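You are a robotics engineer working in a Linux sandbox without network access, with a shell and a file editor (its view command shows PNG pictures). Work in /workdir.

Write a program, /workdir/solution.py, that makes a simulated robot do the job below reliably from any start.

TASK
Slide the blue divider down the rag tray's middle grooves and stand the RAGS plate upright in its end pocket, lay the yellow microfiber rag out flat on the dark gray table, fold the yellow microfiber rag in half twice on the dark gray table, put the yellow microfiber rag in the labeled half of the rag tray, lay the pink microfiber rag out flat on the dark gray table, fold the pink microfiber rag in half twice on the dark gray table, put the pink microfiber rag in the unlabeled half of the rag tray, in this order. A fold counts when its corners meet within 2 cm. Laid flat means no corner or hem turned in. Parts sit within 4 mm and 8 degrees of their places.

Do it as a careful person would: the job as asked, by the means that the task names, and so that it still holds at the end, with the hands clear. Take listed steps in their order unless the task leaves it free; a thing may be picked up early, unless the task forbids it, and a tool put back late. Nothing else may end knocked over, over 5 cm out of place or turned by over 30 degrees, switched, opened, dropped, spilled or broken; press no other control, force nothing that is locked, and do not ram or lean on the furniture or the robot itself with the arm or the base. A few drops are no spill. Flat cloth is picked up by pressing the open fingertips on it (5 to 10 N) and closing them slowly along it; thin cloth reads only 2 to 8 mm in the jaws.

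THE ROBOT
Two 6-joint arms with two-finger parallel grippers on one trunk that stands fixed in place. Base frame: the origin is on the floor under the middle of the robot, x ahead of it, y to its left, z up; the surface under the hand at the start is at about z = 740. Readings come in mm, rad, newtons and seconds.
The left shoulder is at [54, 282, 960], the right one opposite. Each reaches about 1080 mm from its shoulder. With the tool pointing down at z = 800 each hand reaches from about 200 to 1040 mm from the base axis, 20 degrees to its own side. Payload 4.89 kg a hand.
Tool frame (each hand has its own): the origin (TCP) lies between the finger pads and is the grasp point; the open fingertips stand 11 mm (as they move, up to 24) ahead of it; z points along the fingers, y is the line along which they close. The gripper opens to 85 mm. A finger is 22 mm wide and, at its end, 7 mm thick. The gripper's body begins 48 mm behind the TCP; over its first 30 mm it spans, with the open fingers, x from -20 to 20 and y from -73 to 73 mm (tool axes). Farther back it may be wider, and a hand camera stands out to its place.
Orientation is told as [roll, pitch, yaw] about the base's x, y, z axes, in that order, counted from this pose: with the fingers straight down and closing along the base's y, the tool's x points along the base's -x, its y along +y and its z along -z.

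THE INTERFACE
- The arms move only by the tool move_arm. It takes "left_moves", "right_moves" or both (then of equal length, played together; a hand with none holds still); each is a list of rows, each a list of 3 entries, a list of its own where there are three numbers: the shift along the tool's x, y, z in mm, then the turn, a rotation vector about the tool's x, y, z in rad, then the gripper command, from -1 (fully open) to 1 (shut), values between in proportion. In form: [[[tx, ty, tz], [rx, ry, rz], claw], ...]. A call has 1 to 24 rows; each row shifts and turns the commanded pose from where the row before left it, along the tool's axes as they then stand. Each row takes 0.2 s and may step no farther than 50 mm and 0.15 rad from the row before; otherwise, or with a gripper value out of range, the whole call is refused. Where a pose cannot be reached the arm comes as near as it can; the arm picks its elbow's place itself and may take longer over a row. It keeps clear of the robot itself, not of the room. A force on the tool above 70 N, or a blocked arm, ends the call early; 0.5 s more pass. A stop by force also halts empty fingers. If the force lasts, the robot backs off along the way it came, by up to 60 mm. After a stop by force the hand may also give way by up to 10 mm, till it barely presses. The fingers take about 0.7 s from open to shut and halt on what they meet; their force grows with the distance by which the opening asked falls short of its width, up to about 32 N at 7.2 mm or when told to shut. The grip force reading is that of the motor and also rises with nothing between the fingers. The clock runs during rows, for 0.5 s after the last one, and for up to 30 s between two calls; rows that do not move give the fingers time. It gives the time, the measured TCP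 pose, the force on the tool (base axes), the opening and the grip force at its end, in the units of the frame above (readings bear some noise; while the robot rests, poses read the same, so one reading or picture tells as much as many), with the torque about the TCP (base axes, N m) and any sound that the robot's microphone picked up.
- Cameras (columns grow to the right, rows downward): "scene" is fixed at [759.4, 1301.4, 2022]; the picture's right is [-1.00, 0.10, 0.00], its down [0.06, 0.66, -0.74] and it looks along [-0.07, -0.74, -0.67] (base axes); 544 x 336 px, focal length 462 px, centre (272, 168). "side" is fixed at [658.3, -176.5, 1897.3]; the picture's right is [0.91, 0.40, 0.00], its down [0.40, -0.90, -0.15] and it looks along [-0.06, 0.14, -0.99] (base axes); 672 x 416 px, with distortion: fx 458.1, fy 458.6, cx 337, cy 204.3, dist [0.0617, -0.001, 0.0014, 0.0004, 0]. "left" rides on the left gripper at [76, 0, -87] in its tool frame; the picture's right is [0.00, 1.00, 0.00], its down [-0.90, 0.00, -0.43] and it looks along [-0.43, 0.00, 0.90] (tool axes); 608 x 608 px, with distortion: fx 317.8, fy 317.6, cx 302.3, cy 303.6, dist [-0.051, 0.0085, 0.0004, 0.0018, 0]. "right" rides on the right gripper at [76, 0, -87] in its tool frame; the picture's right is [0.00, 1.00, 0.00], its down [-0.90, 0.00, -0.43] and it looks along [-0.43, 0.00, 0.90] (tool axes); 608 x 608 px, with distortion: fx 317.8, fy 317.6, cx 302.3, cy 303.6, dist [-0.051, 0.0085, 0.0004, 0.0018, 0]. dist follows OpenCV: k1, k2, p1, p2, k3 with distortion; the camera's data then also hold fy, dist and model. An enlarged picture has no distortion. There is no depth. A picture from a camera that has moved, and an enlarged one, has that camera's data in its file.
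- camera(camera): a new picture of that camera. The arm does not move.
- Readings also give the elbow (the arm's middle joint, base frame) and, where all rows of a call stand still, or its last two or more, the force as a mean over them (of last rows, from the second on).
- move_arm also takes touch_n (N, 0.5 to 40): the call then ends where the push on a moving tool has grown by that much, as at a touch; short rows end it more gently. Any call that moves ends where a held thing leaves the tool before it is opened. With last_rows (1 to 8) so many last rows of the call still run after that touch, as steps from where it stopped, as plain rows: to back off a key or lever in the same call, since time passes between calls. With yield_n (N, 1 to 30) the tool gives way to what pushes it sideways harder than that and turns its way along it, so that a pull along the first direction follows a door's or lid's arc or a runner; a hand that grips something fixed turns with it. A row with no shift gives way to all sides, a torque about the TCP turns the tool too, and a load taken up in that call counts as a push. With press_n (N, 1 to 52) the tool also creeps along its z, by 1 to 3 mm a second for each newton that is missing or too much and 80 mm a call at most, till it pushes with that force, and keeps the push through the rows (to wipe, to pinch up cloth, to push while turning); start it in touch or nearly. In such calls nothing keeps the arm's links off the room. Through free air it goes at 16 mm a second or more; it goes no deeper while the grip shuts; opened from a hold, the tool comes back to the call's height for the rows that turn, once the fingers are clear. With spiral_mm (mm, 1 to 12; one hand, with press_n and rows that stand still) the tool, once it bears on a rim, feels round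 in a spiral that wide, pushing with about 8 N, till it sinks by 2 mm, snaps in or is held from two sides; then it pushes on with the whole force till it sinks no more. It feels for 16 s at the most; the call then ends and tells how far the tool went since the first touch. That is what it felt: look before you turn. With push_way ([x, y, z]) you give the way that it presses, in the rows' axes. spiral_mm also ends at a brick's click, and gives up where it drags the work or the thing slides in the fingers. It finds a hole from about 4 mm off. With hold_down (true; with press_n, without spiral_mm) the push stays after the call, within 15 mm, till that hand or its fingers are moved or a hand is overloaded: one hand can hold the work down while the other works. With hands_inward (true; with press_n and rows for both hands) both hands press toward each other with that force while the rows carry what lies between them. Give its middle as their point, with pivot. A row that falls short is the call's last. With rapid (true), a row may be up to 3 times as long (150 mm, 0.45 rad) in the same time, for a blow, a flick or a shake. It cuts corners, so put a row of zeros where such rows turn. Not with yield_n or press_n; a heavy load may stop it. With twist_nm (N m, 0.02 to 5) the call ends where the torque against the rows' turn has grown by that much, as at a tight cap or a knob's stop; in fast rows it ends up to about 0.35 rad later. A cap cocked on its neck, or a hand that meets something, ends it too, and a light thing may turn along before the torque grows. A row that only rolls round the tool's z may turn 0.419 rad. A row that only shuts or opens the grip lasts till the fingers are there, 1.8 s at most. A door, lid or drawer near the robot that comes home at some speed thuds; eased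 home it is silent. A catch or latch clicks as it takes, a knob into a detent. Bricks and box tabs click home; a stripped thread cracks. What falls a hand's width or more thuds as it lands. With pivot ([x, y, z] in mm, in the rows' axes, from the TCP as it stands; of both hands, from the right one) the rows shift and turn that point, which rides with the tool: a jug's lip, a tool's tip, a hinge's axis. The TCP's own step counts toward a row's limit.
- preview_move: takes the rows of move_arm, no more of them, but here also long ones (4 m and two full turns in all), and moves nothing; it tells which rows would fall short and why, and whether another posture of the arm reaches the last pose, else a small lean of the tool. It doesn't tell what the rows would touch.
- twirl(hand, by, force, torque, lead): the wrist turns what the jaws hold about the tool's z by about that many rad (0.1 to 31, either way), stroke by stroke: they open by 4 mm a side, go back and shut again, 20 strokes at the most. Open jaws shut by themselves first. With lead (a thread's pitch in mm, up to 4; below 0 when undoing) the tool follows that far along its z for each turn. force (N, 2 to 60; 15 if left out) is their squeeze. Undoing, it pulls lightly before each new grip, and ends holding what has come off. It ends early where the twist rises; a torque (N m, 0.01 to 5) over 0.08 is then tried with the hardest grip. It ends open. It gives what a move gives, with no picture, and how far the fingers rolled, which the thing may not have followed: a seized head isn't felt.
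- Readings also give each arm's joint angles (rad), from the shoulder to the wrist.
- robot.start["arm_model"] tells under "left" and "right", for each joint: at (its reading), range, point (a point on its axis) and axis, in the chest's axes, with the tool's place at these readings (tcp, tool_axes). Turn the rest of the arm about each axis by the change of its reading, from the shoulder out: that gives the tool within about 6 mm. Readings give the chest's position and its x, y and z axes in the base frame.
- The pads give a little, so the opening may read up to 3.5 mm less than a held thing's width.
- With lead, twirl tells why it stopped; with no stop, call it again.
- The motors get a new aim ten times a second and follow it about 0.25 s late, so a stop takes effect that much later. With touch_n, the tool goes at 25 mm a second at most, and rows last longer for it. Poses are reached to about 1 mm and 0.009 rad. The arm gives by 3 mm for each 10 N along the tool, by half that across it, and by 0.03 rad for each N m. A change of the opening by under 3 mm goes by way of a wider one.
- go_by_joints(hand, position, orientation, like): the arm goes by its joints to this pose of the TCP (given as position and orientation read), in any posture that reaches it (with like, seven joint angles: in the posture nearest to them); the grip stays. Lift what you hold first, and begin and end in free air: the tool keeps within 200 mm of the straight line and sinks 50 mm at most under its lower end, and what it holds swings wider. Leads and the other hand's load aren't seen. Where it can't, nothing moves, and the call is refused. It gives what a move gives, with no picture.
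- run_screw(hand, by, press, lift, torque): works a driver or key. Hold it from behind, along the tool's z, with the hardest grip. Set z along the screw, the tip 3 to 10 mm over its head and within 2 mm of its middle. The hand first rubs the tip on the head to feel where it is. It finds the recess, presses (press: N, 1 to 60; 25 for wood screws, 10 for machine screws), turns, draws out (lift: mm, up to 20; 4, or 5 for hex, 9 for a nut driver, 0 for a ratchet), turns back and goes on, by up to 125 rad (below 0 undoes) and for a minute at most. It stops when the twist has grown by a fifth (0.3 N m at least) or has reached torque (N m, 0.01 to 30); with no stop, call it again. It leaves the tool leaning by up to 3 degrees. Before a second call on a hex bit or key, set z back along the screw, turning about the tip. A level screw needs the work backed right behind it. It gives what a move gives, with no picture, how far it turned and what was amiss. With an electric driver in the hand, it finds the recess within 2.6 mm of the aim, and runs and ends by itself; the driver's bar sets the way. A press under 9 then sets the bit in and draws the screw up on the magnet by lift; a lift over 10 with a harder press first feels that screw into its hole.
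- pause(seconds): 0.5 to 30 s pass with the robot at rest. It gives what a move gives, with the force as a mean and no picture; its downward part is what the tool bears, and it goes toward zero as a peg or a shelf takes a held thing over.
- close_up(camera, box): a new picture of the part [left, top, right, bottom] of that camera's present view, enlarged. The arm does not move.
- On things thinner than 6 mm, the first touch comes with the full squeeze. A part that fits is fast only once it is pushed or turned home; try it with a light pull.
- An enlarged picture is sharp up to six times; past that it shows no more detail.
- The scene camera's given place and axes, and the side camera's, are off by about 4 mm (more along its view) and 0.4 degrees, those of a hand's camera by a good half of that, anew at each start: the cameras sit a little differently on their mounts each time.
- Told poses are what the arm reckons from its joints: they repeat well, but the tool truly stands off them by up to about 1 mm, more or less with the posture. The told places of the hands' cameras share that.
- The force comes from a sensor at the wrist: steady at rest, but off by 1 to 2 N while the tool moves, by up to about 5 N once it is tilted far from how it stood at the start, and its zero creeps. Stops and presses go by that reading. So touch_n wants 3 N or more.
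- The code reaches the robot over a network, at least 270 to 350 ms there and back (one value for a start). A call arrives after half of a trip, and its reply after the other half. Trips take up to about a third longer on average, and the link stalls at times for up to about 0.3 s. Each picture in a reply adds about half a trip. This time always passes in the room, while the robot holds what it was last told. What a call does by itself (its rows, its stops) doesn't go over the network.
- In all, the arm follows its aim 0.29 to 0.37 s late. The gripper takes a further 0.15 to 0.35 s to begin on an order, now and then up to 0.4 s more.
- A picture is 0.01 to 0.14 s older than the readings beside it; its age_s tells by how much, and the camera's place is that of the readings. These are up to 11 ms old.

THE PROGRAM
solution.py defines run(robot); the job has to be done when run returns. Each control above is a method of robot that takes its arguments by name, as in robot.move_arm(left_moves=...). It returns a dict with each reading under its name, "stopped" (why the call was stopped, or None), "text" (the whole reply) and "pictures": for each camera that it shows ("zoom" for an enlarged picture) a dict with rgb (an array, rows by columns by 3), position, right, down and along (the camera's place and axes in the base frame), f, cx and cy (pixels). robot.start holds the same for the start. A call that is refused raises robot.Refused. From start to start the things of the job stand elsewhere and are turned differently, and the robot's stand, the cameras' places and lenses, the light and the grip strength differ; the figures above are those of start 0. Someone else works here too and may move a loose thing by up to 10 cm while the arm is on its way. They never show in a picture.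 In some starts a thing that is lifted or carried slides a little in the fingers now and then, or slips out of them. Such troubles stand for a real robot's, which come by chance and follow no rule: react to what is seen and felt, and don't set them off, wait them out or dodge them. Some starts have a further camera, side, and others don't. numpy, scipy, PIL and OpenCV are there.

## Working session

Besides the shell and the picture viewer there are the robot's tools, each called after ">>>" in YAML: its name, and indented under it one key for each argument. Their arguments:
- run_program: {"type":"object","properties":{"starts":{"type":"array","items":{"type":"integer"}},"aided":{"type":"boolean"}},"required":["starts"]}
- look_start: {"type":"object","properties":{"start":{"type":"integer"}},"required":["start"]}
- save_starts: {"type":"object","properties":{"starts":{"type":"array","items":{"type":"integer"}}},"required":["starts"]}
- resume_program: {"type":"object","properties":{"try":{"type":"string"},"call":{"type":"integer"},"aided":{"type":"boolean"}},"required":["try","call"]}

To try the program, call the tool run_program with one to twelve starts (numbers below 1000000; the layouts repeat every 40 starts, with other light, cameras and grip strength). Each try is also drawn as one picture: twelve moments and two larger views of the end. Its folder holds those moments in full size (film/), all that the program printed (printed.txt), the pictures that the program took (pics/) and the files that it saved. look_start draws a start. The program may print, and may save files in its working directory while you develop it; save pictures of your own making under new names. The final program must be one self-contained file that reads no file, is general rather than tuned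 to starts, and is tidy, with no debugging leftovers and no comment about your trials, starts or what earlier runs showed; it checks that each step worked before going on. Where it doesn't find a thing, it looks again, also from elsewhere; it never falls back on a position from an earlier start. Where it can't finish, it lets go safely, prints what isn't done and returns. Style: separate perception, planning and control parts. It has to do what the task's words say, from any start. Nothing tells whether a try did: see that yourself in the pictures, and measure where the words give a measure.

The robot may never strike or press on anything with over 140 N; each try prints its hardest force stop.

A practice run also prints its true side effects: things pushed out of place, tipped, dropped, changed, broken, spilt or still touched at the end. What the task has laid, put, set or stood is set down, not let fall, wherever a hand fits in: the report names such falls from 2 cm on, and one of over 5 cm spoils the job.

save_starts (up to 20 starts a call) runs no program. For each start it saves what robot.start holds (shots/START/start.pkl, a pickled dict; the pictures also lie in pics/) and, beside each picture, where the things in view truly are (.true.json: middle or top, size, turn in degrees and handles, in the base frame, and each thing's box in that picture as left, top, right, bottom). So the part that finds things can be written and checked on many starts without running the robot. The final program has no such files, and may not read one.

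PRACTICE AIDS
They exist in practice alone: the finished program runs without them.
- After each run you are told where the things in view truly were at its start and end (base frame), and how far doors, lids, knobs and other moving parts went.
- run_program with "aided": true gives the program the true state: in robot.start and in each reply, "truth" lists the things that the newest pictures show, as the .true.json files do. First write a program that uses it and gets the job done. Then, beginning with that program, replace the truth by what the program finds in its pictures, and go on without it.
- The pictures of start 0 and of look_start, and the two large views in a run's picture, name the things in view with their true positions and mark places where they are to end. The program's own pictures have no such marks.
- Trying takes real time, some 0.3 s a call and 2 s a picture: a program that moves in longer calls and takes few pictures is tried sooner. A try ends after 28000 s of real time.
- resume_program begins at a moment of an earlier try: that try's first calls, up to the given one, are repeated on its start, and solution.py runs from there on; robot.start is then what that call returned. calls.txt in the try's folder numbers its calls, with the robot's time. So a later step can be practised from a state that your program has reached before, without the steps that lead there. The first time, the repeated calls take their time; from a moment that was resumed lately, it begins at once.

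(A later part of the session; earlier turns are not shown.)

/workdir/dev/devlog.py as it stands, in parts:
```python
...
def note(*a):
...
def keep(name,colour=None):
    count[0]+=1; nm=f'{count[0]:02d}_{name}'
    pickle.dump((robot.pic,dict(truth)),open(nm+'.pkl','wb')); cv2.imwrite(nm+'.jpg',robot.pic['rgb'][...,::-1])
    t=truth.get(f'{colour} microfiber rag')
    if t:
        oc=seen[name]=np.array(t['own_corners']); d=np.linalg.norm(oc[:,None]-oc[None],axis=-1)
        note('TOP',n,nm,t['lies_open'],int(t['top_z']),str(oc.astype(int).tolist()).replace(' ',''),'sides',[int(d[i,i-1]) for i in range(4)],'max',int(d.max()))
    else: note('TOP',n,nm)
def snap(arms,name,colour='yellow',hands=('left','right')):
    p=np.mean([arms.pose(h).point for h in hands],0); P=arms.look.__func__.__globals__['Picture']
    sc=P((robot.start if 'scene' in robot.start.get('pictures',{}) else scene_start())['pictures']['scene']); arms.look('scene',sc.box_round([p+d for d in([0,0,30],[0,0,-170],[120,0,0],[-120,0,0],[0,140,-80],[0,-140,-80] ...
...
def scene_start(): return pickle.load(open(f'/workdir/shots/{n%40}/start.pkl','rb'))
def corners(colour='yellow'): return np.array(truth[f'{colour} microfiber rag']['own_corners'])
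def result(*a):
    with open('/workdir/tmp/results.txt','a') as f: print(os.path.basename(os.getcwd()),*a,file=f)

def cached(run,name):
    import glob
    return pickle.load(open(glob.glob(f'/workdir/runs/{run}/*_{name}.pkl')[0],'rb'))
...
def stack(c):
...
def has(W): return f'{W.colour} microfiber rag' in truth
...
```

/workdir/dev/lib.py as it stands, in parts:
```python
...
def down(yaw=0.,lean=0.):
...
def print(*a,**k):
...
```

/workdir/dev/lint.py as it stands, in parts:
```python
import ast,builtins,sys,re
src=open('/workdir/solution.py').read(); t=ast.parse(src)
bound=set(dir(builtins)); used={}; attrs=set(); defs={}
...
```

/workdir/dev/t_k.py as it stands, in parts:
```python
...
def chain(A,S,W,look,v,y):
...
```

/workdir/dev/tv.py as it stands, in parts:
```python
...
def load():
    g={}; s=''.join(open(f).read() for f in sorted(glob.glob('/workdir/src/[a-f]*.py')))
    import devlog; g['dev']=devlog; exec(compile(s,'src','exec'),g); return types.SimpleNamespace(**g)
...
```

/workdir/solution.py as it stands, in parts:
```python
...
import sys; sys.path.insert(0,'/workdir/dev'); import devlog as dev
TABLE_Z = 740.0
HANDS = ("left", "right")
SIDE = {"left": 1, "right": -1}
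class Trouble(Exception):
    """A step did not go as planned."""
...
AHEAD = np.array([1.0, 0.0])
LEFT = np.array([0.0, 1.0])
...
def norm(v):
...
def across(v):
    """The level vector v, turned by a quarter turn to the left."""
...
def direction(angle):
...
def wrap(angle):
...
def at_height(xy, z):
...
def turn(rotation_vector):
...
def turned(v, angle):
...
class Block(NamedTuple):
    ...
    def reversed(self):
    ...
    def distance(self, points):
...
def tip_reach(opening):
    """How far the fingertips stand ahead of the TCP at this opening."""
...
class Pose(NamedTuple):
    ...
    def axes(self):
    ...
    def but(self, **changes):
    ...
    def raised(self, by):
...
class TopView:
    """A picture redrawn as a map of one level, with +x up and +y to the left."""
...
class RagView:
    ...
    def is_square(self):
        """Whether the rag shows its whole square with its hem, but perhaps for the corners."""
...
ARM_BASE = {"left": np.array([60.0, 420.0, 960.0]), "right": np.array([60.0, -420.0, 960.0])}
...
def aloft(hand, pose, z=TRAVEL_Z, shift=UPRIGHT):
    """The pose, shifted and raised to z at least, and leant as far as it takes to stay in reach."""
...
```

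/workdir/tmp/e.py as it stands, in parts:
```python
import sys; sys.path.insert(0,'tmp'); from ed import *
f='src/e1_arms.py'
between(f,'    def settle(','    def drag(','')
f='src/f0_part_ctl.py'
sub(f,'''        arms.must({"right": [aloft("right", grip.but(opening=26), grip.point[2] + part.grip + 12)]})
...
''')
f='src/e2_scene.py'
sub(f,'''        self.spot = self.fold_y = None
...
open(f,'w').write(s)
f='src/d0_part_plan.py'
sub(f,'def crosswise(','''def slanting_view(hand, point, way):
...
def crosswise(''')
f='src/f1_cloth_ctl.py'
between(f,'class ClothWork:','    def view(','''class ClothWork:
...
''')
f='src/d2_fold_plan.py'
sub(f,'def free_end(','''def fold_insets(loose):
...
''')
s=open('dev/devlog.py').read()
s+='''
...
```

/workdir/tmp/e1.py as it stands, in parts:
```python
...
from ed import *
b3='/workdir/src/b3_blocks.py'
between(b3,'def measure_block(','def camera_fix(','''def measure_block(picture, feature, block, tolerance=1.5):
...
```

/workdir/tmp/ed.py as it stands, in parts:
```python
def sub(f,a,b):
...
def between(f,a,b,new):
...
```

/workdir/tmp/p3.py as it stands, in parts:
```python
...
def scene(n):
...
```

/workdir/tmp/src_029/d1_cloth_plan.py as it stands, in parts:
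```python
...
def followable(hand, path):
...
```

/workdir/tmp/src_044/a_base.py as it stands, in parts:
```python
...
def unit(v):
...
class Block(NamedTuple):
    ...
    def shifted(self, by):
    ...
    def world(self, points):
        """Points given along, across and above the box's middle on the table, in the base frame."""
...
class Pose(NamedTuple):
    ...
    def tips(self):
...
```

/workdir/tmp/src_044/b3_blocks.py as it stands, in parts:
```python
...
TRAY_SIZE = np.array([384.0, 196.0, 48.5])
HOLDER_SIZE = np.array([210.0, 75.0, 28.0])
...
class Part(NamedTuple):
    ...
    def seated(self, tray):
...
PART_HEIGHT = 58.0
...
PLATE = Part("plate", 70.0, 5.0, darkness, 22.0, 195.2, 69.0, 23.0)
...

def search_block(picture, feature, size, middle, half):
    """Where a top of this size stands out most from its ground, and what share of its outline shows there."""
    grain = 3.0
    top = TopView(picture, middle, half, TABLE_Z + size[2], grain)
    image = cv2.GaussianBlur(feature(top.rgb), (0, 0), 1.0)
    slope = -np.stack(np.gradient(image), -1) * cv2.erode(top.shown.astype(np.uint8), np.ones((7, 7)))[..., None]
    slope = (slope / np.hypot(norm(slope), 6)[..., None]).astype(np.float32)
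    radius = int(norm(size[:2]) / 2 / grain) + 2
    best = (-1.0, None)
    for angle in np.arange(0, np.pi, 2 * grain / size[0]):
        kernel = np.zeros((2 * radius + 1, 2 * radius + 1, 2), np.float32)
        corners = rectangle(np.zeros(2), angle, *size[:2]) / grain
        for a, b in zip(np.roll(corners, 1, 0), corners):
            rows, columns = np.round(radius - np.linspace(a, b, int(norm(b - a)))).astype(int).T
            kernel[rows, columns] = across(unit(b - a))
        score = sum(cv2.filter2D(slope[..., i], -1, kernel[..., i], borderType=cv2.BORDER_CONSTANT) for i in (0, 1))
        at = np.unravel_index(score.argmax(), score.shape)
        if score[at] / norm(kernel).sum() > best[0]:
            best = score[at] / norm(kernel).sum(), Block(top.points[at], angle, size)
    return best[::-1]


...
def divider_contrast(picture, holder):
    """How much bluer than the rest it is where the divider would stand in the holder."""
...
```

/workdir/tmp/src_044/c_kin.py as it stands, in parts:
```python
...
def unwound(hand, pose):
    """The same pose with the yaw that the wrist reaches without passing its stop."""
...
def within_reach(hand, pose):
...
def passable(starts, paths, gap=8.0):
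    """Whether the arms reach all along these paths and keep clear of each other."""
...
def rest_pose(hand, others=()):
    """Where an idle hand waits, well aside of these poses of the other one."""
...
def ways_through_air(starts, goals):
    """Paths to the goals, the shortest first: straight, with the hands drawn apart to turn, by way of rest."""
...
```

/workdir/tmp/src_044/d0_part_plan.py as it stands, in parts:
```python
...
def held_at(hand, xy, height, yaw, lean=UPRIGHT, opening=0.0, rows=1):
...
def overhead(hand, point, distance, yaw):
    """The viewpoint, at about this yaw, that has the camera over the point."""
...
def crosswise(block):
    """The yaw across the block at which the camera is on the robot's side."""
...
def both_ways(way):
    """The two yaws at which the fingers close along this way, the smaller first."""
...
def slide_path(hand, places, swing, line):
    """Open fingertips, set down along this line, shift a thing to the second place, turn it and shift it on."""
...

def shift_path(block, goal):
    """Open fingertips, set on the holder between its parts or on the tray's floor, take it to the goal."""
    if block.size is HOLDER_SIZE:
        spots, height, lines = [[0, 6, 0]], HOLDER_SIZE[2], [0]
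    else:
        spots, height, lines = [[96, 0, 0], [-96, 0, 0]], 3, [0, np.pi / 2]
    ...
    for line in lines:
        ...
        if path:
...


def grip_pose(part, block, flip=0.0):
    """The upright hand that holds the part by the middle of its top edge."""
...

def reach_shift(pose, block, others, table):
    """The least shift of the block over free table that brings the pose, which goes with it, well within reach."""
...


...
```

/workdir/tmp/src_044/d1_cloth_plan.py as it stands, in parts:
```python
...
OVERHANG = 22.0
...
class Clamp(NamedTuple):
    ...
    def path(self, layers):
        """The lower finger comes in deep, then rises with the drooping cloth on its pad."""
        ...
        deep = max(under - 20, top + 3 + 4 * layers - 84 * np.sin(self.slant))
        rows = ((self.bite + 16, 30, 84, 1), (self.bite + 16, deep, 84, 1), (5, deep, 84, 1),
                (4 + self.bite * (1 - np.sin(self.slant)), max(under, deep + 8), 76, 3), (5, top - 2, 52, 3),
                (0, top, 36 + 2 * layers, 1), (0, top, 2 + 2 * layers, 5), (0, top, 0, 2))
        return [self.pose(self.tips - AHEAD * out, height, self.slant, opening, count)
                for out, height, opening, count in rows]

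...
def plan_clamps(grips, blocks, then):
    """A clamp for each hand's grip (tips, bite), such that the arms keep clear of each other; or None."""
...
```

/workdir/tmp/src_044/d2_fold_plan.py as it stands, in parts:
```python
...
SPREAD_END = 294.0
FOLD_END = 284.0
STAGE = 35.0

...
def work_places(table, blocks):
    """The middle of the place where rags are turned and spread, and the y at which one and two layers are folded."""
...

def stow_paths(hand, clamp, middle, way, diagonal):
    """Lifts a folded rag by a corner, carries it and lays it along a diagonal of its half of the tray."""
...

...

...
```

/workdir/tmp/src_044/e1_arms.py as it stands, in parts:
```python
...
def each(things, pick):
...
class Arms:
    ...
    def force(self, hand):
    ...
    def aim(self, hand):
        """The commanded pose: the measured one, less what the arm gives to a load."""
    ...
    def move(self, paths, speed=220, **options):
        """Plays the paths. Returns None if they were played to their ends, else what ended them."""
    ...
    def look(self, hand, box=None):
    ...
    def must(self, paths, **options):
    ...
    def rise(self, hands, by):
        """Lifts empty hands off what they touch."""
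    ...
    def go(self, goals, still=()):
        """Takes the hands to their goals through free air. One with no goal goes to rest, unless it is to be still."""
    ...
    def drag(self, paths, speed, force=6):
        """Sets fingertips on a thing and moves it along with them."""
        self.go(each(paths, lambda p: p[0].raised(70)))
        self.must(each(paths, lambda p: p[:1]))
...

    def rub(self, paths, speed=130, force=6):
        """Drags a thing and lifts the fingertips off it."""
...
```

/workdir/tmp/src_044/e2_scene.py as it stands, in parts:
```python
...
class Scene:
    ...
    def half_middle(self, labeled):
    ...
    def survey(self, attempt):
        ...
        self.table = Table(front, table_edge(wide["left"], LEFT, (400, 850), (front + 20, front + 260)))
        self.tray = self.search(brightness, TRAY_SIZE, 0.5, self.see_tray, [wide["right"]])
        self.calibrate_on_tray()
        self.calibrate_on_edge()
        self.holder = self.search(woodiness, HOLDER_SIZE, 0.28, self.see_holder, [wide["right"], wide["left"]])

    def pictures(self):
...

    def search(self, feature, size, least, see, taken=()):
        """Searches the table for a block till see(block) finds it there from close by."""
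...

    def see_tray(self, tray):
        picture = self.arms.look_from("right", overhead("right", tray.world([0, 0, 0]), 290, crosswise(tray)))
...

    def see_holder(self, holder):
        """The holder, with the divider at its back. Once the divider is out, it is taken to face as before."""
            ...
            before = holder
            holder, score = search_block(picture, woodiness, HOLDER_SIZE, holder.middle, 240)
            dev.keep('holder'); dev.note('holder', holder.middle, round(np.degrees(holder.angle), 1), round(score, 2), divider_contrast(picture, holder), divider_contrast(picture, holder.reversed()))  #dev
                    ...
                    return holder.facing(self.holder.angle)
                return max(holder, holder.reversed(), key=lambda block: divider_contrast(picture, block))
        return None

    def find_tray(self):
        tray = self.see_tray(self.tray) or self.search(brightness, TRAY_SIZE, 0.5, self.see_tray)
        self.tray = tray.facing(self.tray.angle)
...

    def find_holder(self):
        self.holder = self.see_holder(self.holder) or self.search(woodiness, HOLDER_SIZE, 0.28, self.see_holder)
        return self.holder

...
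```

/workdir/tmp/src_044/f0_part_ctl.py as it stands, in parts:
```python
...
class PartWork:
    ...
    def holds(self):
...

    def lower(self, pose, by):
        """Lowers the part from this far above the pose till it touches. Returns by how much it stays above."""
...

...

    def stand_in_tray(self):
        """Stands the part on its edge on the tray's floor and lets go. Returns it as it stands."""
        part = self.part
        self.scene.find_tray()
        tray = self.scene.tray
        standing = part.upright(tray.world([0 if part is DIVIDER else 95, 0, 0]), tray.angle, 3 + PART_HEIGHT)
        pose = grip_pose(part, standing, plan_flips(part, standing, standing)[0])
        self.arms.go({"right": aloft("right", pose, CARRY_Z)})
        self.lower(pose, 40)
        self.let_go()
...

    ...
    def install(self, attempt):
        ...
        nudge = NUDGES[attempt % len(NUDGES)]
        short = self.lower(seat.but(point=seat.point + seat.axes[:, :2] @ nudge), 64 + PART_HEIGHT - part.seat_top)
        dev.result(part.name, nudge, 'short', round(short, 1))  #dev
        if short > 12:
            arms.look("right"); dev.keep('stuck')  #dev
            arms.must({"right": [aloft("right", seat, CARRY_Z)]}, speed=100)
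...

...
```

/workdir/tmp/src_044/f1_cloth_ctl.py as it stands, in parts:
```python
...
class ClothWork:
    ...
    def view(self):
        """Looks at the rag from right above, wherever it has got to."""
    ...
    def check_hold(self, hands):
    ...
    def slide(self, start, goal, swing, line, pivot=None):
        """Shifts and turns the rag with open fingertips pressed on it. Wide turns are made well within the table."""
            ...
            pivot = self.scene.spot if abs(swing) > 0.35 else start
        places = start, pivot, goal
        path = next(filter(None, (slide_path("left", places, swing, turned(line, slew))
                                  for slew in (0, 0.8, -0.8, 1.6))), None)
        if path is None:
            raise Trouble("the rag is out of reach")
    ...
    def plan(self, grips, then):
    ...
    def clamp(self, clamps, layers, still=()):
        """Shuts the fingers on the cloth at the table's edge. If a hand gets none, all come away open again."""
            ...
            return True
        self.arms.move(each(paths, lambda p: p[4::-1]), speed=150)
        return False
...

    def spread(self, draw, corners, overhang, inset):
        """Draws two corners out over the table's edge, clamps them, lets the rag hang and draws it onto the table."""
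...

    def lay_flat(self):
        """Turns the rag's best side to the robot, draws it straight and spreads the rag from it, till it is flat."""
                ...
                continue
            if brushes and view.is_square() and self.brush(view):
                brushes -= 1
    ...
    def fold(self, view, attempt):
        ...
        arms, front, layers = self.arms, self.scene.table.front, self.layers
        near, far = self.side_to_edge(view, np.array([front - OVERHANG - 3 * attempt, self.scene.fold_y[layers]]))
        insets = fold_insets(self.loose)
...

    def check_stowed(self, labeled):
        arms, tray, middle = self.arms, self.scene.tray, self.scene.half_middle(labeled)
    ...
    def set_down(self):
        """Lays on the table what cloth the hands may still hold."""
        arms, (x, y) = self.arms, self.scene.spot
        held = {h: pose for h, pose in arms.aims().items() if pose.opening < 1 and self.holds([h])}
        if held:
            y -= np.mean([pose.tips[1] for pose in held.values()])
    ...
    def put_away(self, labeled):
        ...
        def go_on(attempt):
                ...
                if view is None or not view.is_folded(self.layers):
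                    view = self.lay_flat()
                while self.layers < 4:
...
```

View /workdir/v/a.png

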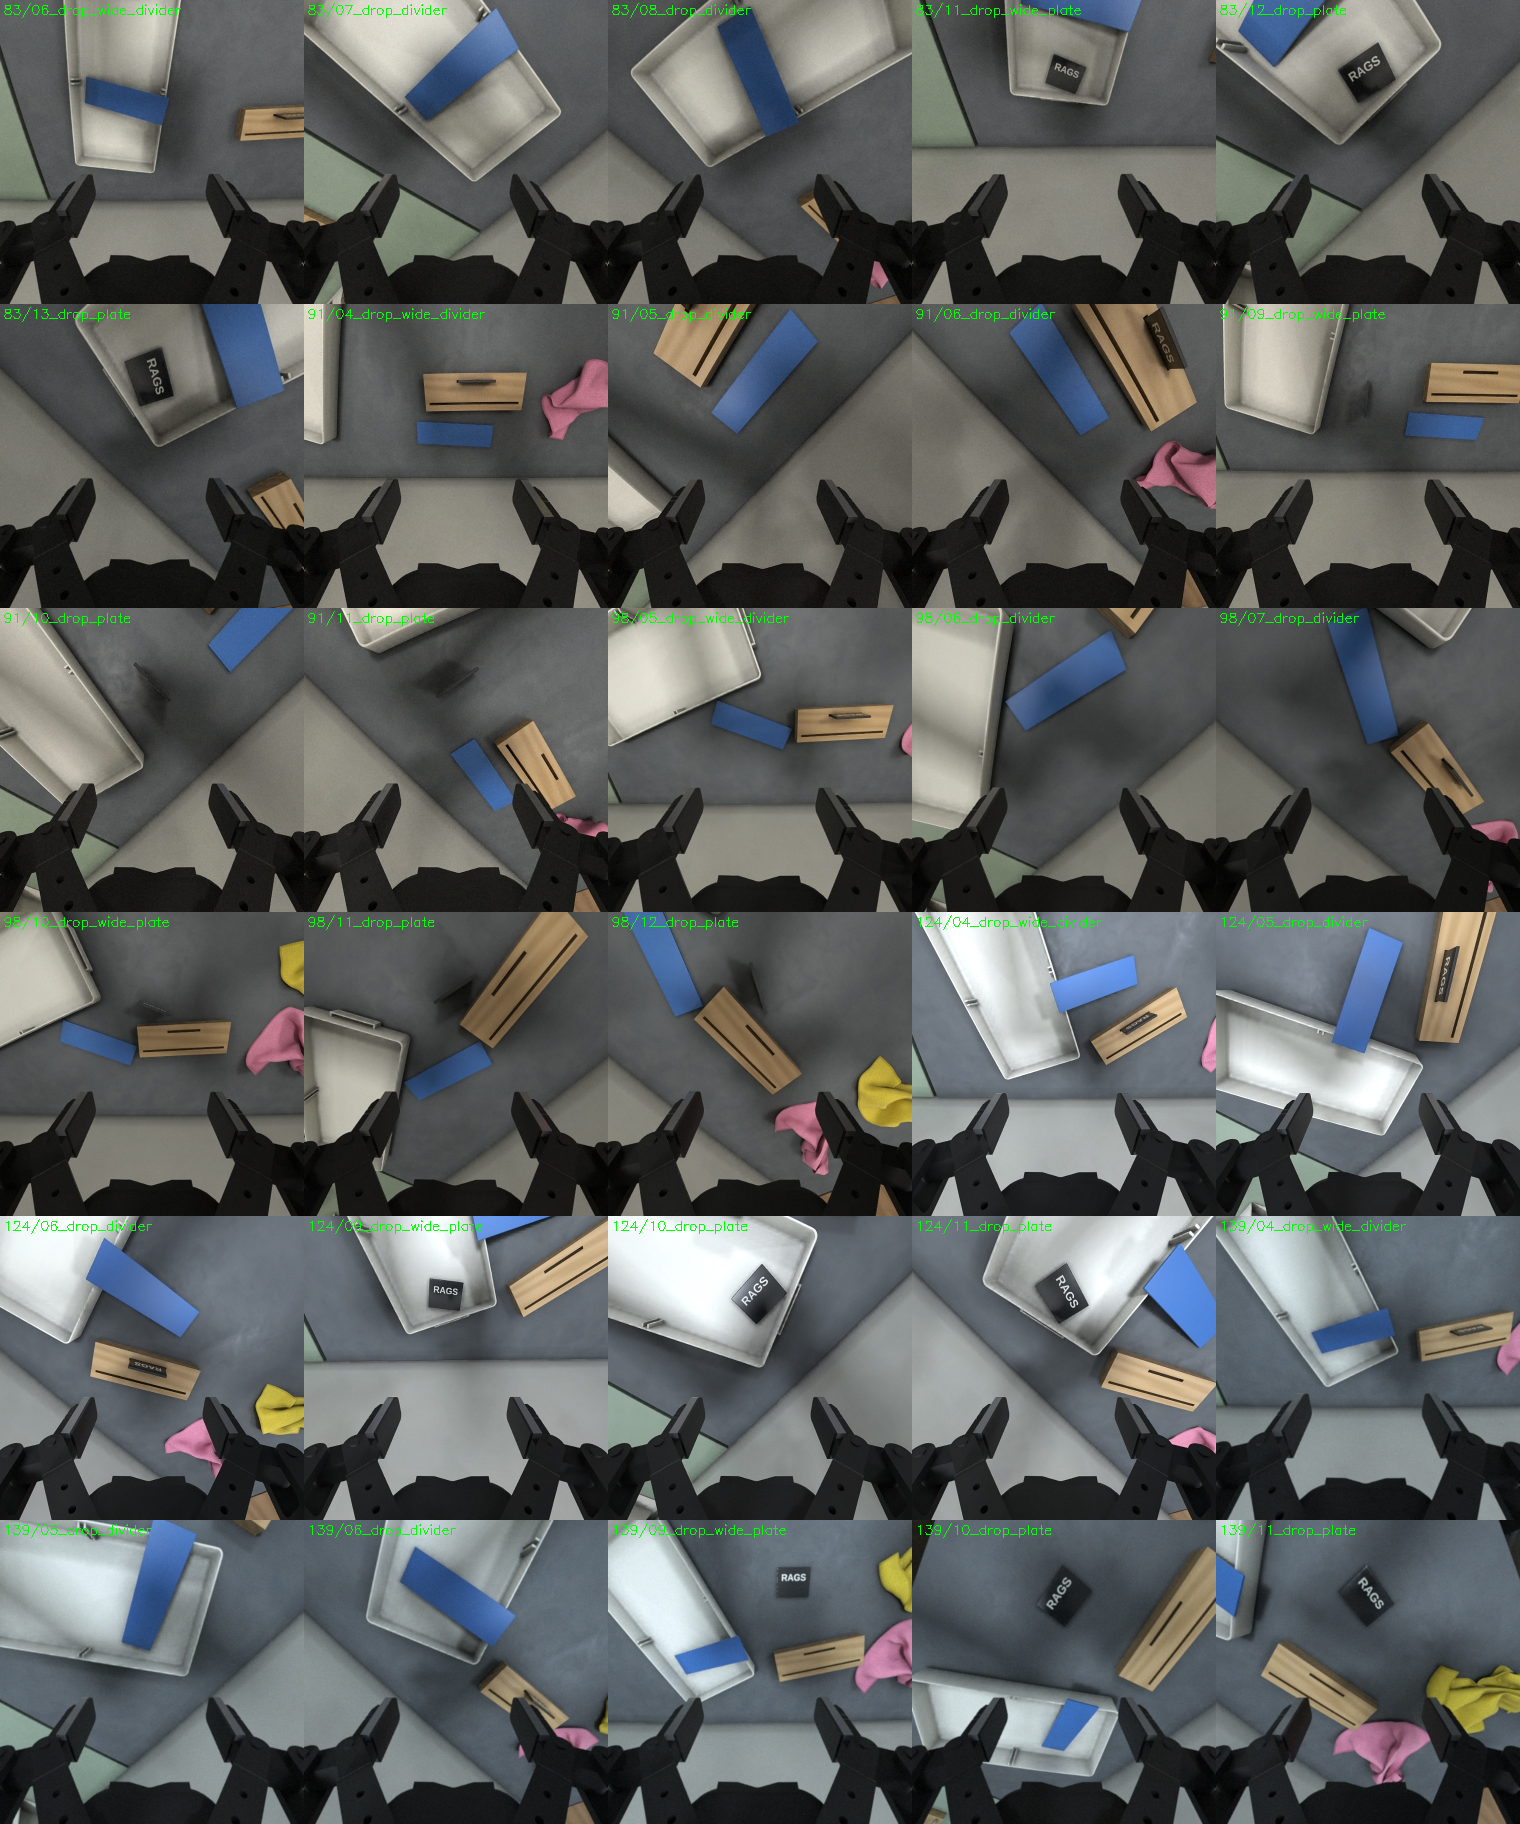

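```bash
cd /workdir && cat > build.py <<'E'
import sys,glob,re
final='final' in sys.argv; tail=[a for a in sys.argv[1:] if a.endswith('.py')]
files=sorted(glob.glob('/workdir/src/[a-f]*.py'))+(tail or sorted(glob.glob('/workdir/src/g*.py')))
s=''.join(open(f).read() for f in files)
if final: s=''.join(l for l in s.splitlines(True) if not l.rstrip().endswith('#dev'))
else:
    log=open('/workdir/dev/devlog.py').read()
    log=log[:log.index('def snap(')]+log[log.index('def corners('):log.index('def cached(')]+log[log.index('def spread('):]
    s=s.replace('\nTABLE_Z = ',"import types; dev=types.ModuleType('dev'); exec("+repr(log)+",dev.__dict__)\nTABLE_Z = ",1)
open('/workdir/solution.py','w').write(s); compile(s,'solution.py','exec'); print(len(s.splitlines()),'lines')
E
python3 - <<'E'
import sys; sys.path.insert(0,'tmp')
from ed import *
f='dev/devlog.py'
sub(f,"""n=int(re.search(r'start(\\d+)',os.getcwd()).group(1)) if 'start' in os.getcwd() else 0""","""n=int((re.findall(r'start(\\d+)',os.getcwd()) or [0])[0]); live='runs/' in os.getcwd()""")
sub(f,"""    with open('/workdir/tmp/results.txt','a') as f: print(os.path.basename(os.getcwd()),*a,file=f)""","""    if live:
        with open('../../tmp/results.txt','a') as f: print(os.path.basename(os.getcwd()),*a,file=f)""")
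sub(f,"    count[0]+=1; nm=","    if not live: return\n    count[0]+=1; nm=")

# 1 holder search keeps off the tray
f='src/b3_blocks.py'
sub(f,'''def search_block(picture, feature, size, middle, half):
    """Where a top of this size stands out most from its ground, and what share of its outline shows there."""
    grain = 3.0
    top = TopView(picture, middle, half, TABLE_Z + size[2], grain)
''','''def search_block(picture, feature, size, middle, half, beside=None):
    """Where a top of this size, off the block beside it, stands out most, and what share of its outline shows there."""
    grain = 3.0
    top = TopView(picture, middle, half, TABLE_Z + size[2], grain)
    free = beside is None or beside.distance(at_height(top.points, TABLE_Z)) > size[1] / 3
''')
sub(f,"""        score = sum(cv2.filter2D(slope[..., i], -1, kernel[..., i], borderType=cv2.BORDER_CONSTANT) for i in (0, 1))
""","""        score = free * sum(cv2.filter2D(slope[..., i], -1, kernel[..., i], borderType=cv2.BORDER_CONSTANT) for i in (0, 1))
""")
f='src/e2_scene.py'
between(f,"    def search(self,","    def see_tray(",'''    def search(self, feature, size, least, see, taken=(), beside=None):
        """Searches the table for a block till see(block) finds it there from close by."""
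        for picture in itertools.chain(taken, self.pictures()):
            block, score = search_block(picture, feature, size, self.table.middle, self.table.half, beside)
            dev.note('search', size, block.middle, round(score, 2))  #dev
            block = see(block) if score > least else None
            if block:
                return block
        raise Trouble("a thing is not to be found on the table")

    def search_tray(self, taken=()):
        return self.search(brightness, TRAY_SIZE, 0.5, self.see_tray, taken)

    def search_holder(self, taken=()):
        return self.search(woodiness, HOLDER_SIZE, 0.28, self.see_holder, taken, self.tray)

''')
sub(f,'self.tray = self.search(brightness, TRAY_SIZE, 0.5, self.see_tray, [wide["right"]])','self.tray = self.search_tray([wide["right"]])')
sub(f,'self.holder = self.search(woodiness, HOLDER_SIZE, 0.28, self.see_holder, [wide["right"], wide["left"]])','self.holder = self.search_holder([wide["right"], wide["left"]])')
sub(f,"self.see_tray(self.tray) or self.search(brightness, TRAY_SIZE, 0.5, self.see_tray)","self.see_tray(self.tray) or self.search_tray()")
sub(f,"self.see_holder(self.holder) or self.search(woodiness, HOLDER_SIZE, 0.28, self.see_holder)","self.see_holder(self.holder) or self.search_holder()")
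sub(f,"HOLDER_SIZE, holder.middle, 240)","HOLDER_SIZE, holder.middle, 240, self.tray)")
sub(f,"""                return max(holder, holder.reversed(), key=lambda block: divider_contrast(picture, block))
""","""                holder = max(holder, holder.reversed(), key=lambda block: divider_contrast(picture, block))
                return holder if divider_contrast(picture, holder) > 20 else None
""")

# 2 slides
f='src/e1_arms.py'
sub(f,"self.go(each(paths, lambda p: p[0].raised(70)))","self.go({h: aloft(h, path[0].raised(70), TABLE_Z) for h, path in paths.items()})")
f='src/d0_part_plan.py'
sub(f,'''def shift_path(block, goal):''','''def upright_slide(hand, places, swing, line):
    """Of the slides with the fingertips more or less along this line, one that leans little; or None."""
    paths = [(abs(slew) / 4, slide_path(hand, places, swing, turned(line, slew))) for slew in (0, 0.8, -0.8, 1.6)]
    costs = [(cost + max(norm(pose.lean) for pose in path), path) for cost, path in paths if path]
    return min(costs, key=lambda option: option[0])[1] if costs else None


def shift_path(block, goal):''')
f='src/f1_cloth_ctl.py'
between(f,"        places = start, pivot, goal\n","        if path is None:",'''        path = upright_slide("left", (start, pivot, goal), swing, line)
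''')
sub(f,'''    def lay_flat(self):''','''    def lay_flat(self, attempt):''')
sub(f,'''            if brushes and view.is_square()''','''            if attempt and not step:
                self.slide(view.centroid, scene.spot, 0.3, LEFT)
                continue
            if brushes and view.is_square()''')
sub(f,"view = self.lay_flat()","view = self.lay_flat(attempt)")

# 4 tuck
f='src/d1_cloth_plan.py'
sub(f,'''        rows = ((self.bite + 16, 30, 84, 1), (self.bite + 16, deep, 84, 1), (5, deep, 84, 1),
                (4 + self.bite * (1 - np.sin(self.slant)), max(under, deep + 8), 76, 3), (5, top - 2, 52, 3),
                (0, top, 36 + 2 * layers, 1), (0, top, 2 + 2 * layers, 5), (0, top, 0, 2))''','''        rows = ((self.bite + 16, 30, 84, 1), (self.bite + 16, deep, 84, 1), (5, deep, 84, 1),
                (5, max(-1.3 * (self.bite - 3), deep + 2), 82, 2),
                (4 + self.bite * (1 - np.sin(self.slant)), max(under, deep + 8), 76, 3), (5, top - 2, 52, 3),
                (0, top, 36 + 2 * layers, 1), (0, top, 2 + 2 * layers, 5), (0, top, 0, 2))''')
f='src/f1_cloth_ctl.py'
sub(f,"p[4::-1]","p[5::-1]")
sub(f,"front - OVERHANG - 3 * attempt, self.scene.fold_y","front - FOLD_OVERHANG - 3 * attempt, self.scene.fold_y")
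sub('src/d2_fold_plan.py',"FOLD_END = 284.0\n","FOLD_OVERHANG = 20.0\nFOLD_END = 284.0\n")

# 5, 6 stow
f='src/d2_fold_plan.py'
between(f,"def stow_paths(",None,'''def hoist_path(clamp, diagonal):
    """Lifts a folded rag by a corner till it hangs higher than the tray."""
    lift = clamp.lift(diagonal - clamp.bite)
    return lift + [lift[-1].raised(85)]


class Stowing(NamedTuple):
    """The paths that lay a hanging rag along a diagonal of its half of the tray and let go. Then the rag is drawn
    back a little, which frees corners that stand on their tips, and its corners are patted down."""
    lay: list
    leave: list
    draw: list
    pat: list


def stow_paths(clamp, middle, way, diagonal, yaw):
    end, hang = middle + way * (diagonal / 2 - clamp.bite - 12), diagonal - clamp.bite
    tip = 12 - clamp.bite

    def poses(*rows):
        return [held_at("right", end - way * back, height, yaw, way * slant, *more) for back, height, slant, *more in rows]

    return Stowing(poses((hang - 10, hang + 85, 0), (hang - 10, hang + 15, 0), (hang - 35, hang - 2, 0),
                         (0.55 * hang, 0.72 * hang, 0.15), (0.22 * hang, 0.38 * hang, 0.2), (0, 19, 0.2)),
                   poses((0, 19, 0.2, 18, 3), (0, 19, 0.2, 18), (-2, 64, 0.15, 18, 5), (-2, 100, 0, 18)),
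                   poses((30, 13, 0), (44, 13, 0, 0, 4)),
                   poses((tip + 54, 50, -0.3), (tip + 54, 14, -0.3), (tip + 24, 10.5, -0.3, 0, 3), (tip, 10.5, -0.3, 0, 3),
                         (tip, 35, -0.3, 0, 3), (tip + 10, 100, 0)))


def plan_stowing(clamp, tray, middle, diagonal):
    """Of the four diagonals, takes the one within reach that brings the loose corners nearest to the robot."""
    for way in sorted(direction(tray.angle + np.pi / 4 + np.arange(4) * np.pi / 2), key=lambda way: way[0]):
        for yaw in sorted(both_ways(way), key=lambda yaw: abs(yaw - clamp.yaw)):
            stowing = stow_paths(clamp, middle, way, diagonal, yaw)
            if followable("right", sum(stowing, [])):
                return stowing
    raise Trouble("the tray is out of reach")
''')
f='src/f1_cloth_ctl.py'
between(f,"        scene.find_tray()\n        middle = scene.half_middle(labeled)\n","    def check_stowed",'''        clamp = self.plan({"right": (corner + AHEAD * bite, bite)}, lambda hand, c: [hoist_path(c, length)])["right"]
        if not self.clamp({"right": clamp}, 4):
            raise Trouble("the fingers miss the rag's corner")
        self.layers = 0
        arms.must({"right": hoist_path(clamp, length)}, speed=150)
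        arms.loaded.add("right")
        stowing = plan_stowing(clamp, scene.find_tray(), scene.half_middle(labeled), length)
        dev.keep('hanging')  #dev
        arms.go({"right": stowing.lay[0]})
        self.check_hold(["right"])
        arms.must({"right": stowing.lay[1:]}, speed=100)
        arms.loaded.clear()
        arms.move({"right": stowing.leave})
        arms.look("right"); dev.keep('laid_' + self.colour[0].upper(), self.colour); dev.laid(self)  #dev
        arms.rub({"right": stowing.draw}, 40, 5)
        arms.move({"right": stowing.pat}, speed=120)

''')
sub(f,"""        arms, (x, y) = self.arms, self.scene.spot
""","""        arms, (x, y) = self.arms, self.scene.spot
        arms.loaded.clear()
""")
open('dev/devlog.py','a').write('''def laid(W): result('laid',stack(corners(W.colour)).split()[-1] if has(W) else '')\n''')

# 3 plate entry, caged release
f='src/d0_part_plan.py'
sub(f,'''def reach_shift(''','''def corner_first(seat):
    """The plate goes into its pocket by one corner and is righted against that end, so that the other can't catch.

    Returns the poses over the pocket and with the corner in it, and the path that rights the plate."""
    way = seat.axes[:2, 0] * np.sign(seat.axes[:2, 0] @ (ARM_BASE["right"] - seat.point)[:2])
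    corner = at_height(way * PLATE.length / 2, PLATE.grip - PART_HEIGHT - tip_reach(PLATE.thickness))

    def pose(inward, up, tilt, rows=1):
        lean = way * tilt
        shift = at_height(-way * inward, up) + corner - turn(at_height(across(lean), 0)) @ corner
        return seat.but(point=seat.point + shift, lean=lean, rows=rows)

    return pose(4, 53, 0.28), pose(4, 12, 0.28), [pose(-1.2, 12, 0.13, 4), pose(-0.5, 12, 0, 4)]


def reach_shift(''')
f='src/f0_part_ctl.py'
between(f,"    def lower(self","    def stand_in_tray",'''    def lower(self, start, goal):
        """Lowers the part slowly till it touches. Returns by how much it stays above the goal."""
        self.arms.must({"right": [start]})
        self.arms.move({"right": [goal.but(rows=int(norm(goal.point - start.point) / 1.8))]}, touch_n=3.5)
        if not self.holds():
            raise Trouble(f"the {self.part.name} has slipped out of the fingers")
        now = self.arms.pose("right"); dev.note('  ended', ((now.point - goal.point) @ goal.axes * 10).round(), round(wrap(now.yaw - goal.yaw) * 1e3), now.lean * 1e3, self.arms.reading['right_moment'])  #dev
        return self.arms.pose("right").point[2] - goal.point[2]

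    def insert(self, seat):
        """Lowers the part into its place. False if it catches on the way."""
        start = seat.raised(64 + PART_HEIGHT - self.part.seat_top)
        if self.part is PLATE:
            over, dipped, righting = corner_first(seat)
            if self.lower(over, dipped) > 2:
                return False
            self.arms.must({"right": righting})
            self.arms.look("right"); dev.keep('righted'); dev.result('righted', self.arms.force("right"))  #dev
            start = righting[-1].but()
        short = self.lower(start, seat.raised(-6)) - 6
        dev.result(self.part.name, 'short', round(short, 1))  #dev
        return short < 16

    def let_go(self):
        """The fingers first open by so little that the part settles between them."""
        pose = self.arms.aim("right")
        self.arms.loaded.clear()
        loose = pose.but(opening=self.part.thickness + 3.5)
        self.arms.move({"right": [loose, loose.but(rows=5), pose.but(opening=24, rows=4)]})
        self.arms.rise(["right"], 50)

''')
sub(f,"self.lower(pose, 40)","self.lower(pose.raised(40), pose.raised(-6))")
between(f,"        short = self.lower(seat.but","            arms.look(\"right\"); dev.keep('stuck')",'''        if not self.insert(seat.but(point=seat.point + seat.axes[:, :2] @ nudge)):
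''')
E
sed -n '/def install/,$p' src/f0_part_ctl.py; python3 build.py && python3 dev/lint.py; cat tmp/q2.py | head -40
```

```text
    def install(self, attempt):
        """One try; a later one begins with the part in the hand, or wherever it has got to."""
        arms, part = self.arms, self.part
        if self.holds():
            if not self.grasp(self.stand_in_tray()):
                raise Trouble(f"the {part.name} has fallen over")
        else:
            arms.loaded.clear()
            if not self.take_from_holder():
                raise Trouble(f"the {part.name} is not in its holder")
        seat = self.aim()
        nudge = NUDGES[attempt % len(NUDGES)]
        if not self.insert(seat.but(point=seat.point + seat.axes[:, :2] @ nudge)):
            arms.look("right"); dev.keep('stuck')  #dev
            arms.must({"right": [aloft("right", seat, CARRY_Z)]}, speed=100)
            raise Trouble(f"the {part.name} catches on an edge")
        self.let_go()
        if not self.is_seated():
            raise Trouble(f"the {part.name} doesn't sit in its place")

    def fit(self):
        try:
            retried(self.install, len(NUDGES))
        finally:
            if self.holds():
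                self.stand_in_tray()
1988 lines
undefined {}
unused ['pixel']
attrs set()
from p3 import *
import time
for n in range(20):
    table,tray,holder=scene(n); t=time.time(); blocks=[tray,holder,table.wall]; F=table.front
    try:
        spot,fy=L.work_places(table,blocks)
        out=[]
        for layers,loose in ((1,None),(2,'left'),(2,'right')):
            y=fy[layers]; w=147/layers; near=np.array([[F-22,y-w],[F-22,y+w]]); far=near+[294,0]
            c=L.plan_clamps(L.fold_grips(near,far,F,L.fold_insets(loose)),blocks,lambda h,c:L.fold_paths(c,table.front,layers)); out+=[c and str([np.round(k[3:],2).tolist() for k in c.values()]).replace(' ','').replace('0.','.')]
        for h in L.HANDS:
            p=L.slanting_view(h,np.array([F+43,fy[1]-L.SIDE[h]*147,740]),-L.SIDE[h]*L.LEFT); out.append(L.followable(h,[p],blocks) and L.passable({k:L.rest_pose(k) for k in L.HANDS},next(L.ways_through_air({k:L.rest_pose(k) for k in L.HANDS},{k:p if k==h else L.rest_pose(k,[p]) for k in L.HANDS}))))
        print(n,int(F),int(spot[1]),[int(v) for v in fy.values()],*out,round(time.time()-t,1))
    except L.Trouble as e: print(n,e)
```

```bash
cd /workdir/tmp && cat > q3.py <<'E'
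from p3 import *
import time
for n in range(20):
    table,tray,holder=scene(n); blocks=[tray,holder,table.wall]; F=table.front; out=[]; t=time.time()
    spot,fy=L.work_places(table,blocks)
    c=L.plan_clamps({'right':(np.array([F+3,min(spot[1],100)]),37.)},blocks,lambda h,c:[L.hoist_path(c,210)])['right']
    out.append(np.round(c[2:],2).tolist())
    for s in (95,-95):
        m=tray.world([s,0,0])[:2]
        try:
            st=L.plan_stowing(c,tray,m,210); way=L.unit(st.lay[-1].tips[:2]-m)
            view=L.overhead('right',tray.world([0,0,0]),290,L.crosswise(tray))
            S={'left':L.rest_pose('left'),'right':L.unwound('right',L.hoist_path(c,210)[-1])}
            ok=[]
            for g in (view,st.lay[0]):
                G={'left':L.rest_pose('left',[g]),'right':g}; ok.append(next((i for i,p in enumerate(L.ways_through_air(S,G)) if L.passable(S,p)),None)); S={h:L.unwound(h,G[h]) for h in G}
            out+=[way.round(1).tolist(),round(st.lay[0].yaw,1),ok,round(max(L.norm(p.lean) for p in sum(st,[])),2),int(view.tips[2]-740)]
        except L.Trouble as e: out.append(str(e))
    p=L.PLATE; a=L.reach_shift(L.grip_pose(p,p.seated(tray)).raised(50),tray,[holder],table)
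    if a is not None: tray=tray.shifted(a)
    for fl in (0,np.pi):
        seat=L.grip_pose(p,p.seated(tray),fl); o,d,r=L.corner_first(seat); out.append(int(L.within_reach('right',seat))*10+L.followable('right',[o,d]+r))
    print(n,*out)
print(seat,o,d,*r,sep='\n')
E
python3 q3.py
```

```text
0 [1.57, 0.0, 0.7, -0.2] [-0.8, -0.6] 2.2 [0, 0] 0.3 279 [-0.8, -0.6] 2.2 [0, 0] 0.3 279 11 11
1 [1.57, 0.0, 0.7, -0.2] [-0.8, 0.6] 0.9 [0, 0] 0.3 279 [-0.8, 0.6] 0.9 [0, 0] 0.3 279 11 11
2 [1.57, 0.0, 0.7, -0.2] [-1.0, -0.2] 1.8 [0, 0] 0.3 279 [-1.0, -0.2] 1.8 [0, 0] 0.3 279 0 11
3 [1.57, 0.0, 0.7, -0.2] [-0.8, -0.6] 2.2 [0, 0] 0.3 279 [-0.8, -0.6] 2.2 [0, 0] 0.3 279 11 11
4 [1.57, 0.0, 0.7, -0.2] [-0.9, 0.5] 1.1 [0, 0] 0.3 279 [-0.9, 0.5] 1.1 [0, 0] 0.3 279 11 11
5 [1.57, 0.0, 0.7, -0.2] [-0.8, -0.6] 2.2 [0, 0] 0.3 279 [-0.8, -0.6] 2.2 [0, 0] 0.3 279 11 11
6 [1.57, 0.0, 0.7, -0.2] [-0.9, -0.5] 2.0 [0, 0] 0.3 279 [-0.9, -0.5] 2.0 [0, 0] 0.3 279 11 11
7 [1.57, 0.0, 0.7, -0.2] [-1.0, 0.2] 1.4 [0, 0] 0.3 279 [-1.0, 0.2] 1.4 [0, 0] 0.3 279 11 11
8 [1.57, 0.0, 0.7, -0.2] [-0.8, -0.6] 2.2 [0, 0] 0.3 279 [-0.8, -0.6] 2.2 [0, 0] 0.3 279 11 11
9 [1.57, 0.0, 0.7, -0.2] [-0.8, -0.6] 2.2 [0, 0] 0.3 279 [-0.8, -0.6] 2.2 [0, 0] 0.3 279 11 11
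10 [1.57, 0.0, 0.7, -0.2] [-0.8, 0.6] 0.9 [0, 0] 0.3 279 [-0.8, 0.6] 0.9 [0, 0] 0.3 279 11 11
11 [1.57, 0.0, 0.7, -0.2] [-0.9, -0.4] 2.0 [0, 0] 0.3 279 [-0.9, -0.4] 2.0 [0, 0] 0.3 279 11 11
12 [1.57, 0.0, 0.7, -0.2] [-1.0, 0.2] 1.4 [0, 0] 0.3 279 [-1.0, 0.2] 1.4 [0, 0] 0.3 279 11 11
13 [1.57, 0.0, 0.7, -0.2] [-1.0, -0.2] 1.8 [0, 0] 0.3 279 [-1.0, -0.2] 1.8 [0, 0] 0.3 279 11 11
14 [1.57, 0.0, 0.7, -0.2] [-1.0, -0.2] 1.8 [0, 0] 0.3 279 [-1.0, -0.2] 1.8 [0, 0] 0.3 279 0 11
15 [1.57, 0.0, 0.7, -0.2] [-0.7, -0.7] 2.4 [0, 0] 0.3 279 [-0.7, -0.7] 2.4 [0, 0] 0.3 279 11 11
16 [1.57, 0.0, 0.7, -0.2] [-0.8, 0.6] 1.0 [0, 0] 0.3 279 [-0.8, 0.6] 1.0 [0, 0] 0.3 279 11 11
17 [1.57, 0.0, 0.7, -0.2] [-0.9, -0.4] 2.0 [0, 0] 0.4 279 [-0.9, -0.4] 2.0 [0, 0] 0.3 279 11 11
18 [1.57, 0.0, 0.7, -0.2] [-0.9, 0.4] 1.2 [0, 0] 0.3 279 [-0.9, 0.4] 1.2 [0, 0] 0.3 279 11 0
19 [1.57, 0.0, 0.7, -0.2] [-1.0, 0.3] 1.3 [0, 0] 0.3 279 [-1.0, 0.3] 1.3 [0, 0] 0.3 279 11 11
Pose(point=array([ 508.62, -426.53,  810.42]), yaw=np.float64(5.201081170943102), lean=array([0., 0.]), opening=0.0, rows=1)
Pose(point=array([ 502.15, -414.36,  870.78]), yaw=np.float64(5.201081170943102), lean=array([-0.13,  0.25]), opening=0.0, rows=1)
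Pose(point=array([ 502.15, -414.36,  829.78]), yaw=np.float64(5.201081170943102), lean=array([-0.13,  0.25]), opening=0.0, rows=1)
Pose(point=array([ 504.3 , -418.41,  826.46]), yaw=np.float64(5.201081170943102), lean=array([-0.06,  0.11]), opening=0.0, rows=4)
Pose(point=array([ 508.39, -426.09,  822.42]), yaw=np.float64(5.201081170943102), lean=array([-0.,  0.]), opening=0.0, rows=4)
```

```bash
cd /workdir && python3 build.py && : > tmp/results.txt && cp -r src tmp/src_048
```

```text
1988 lines
```

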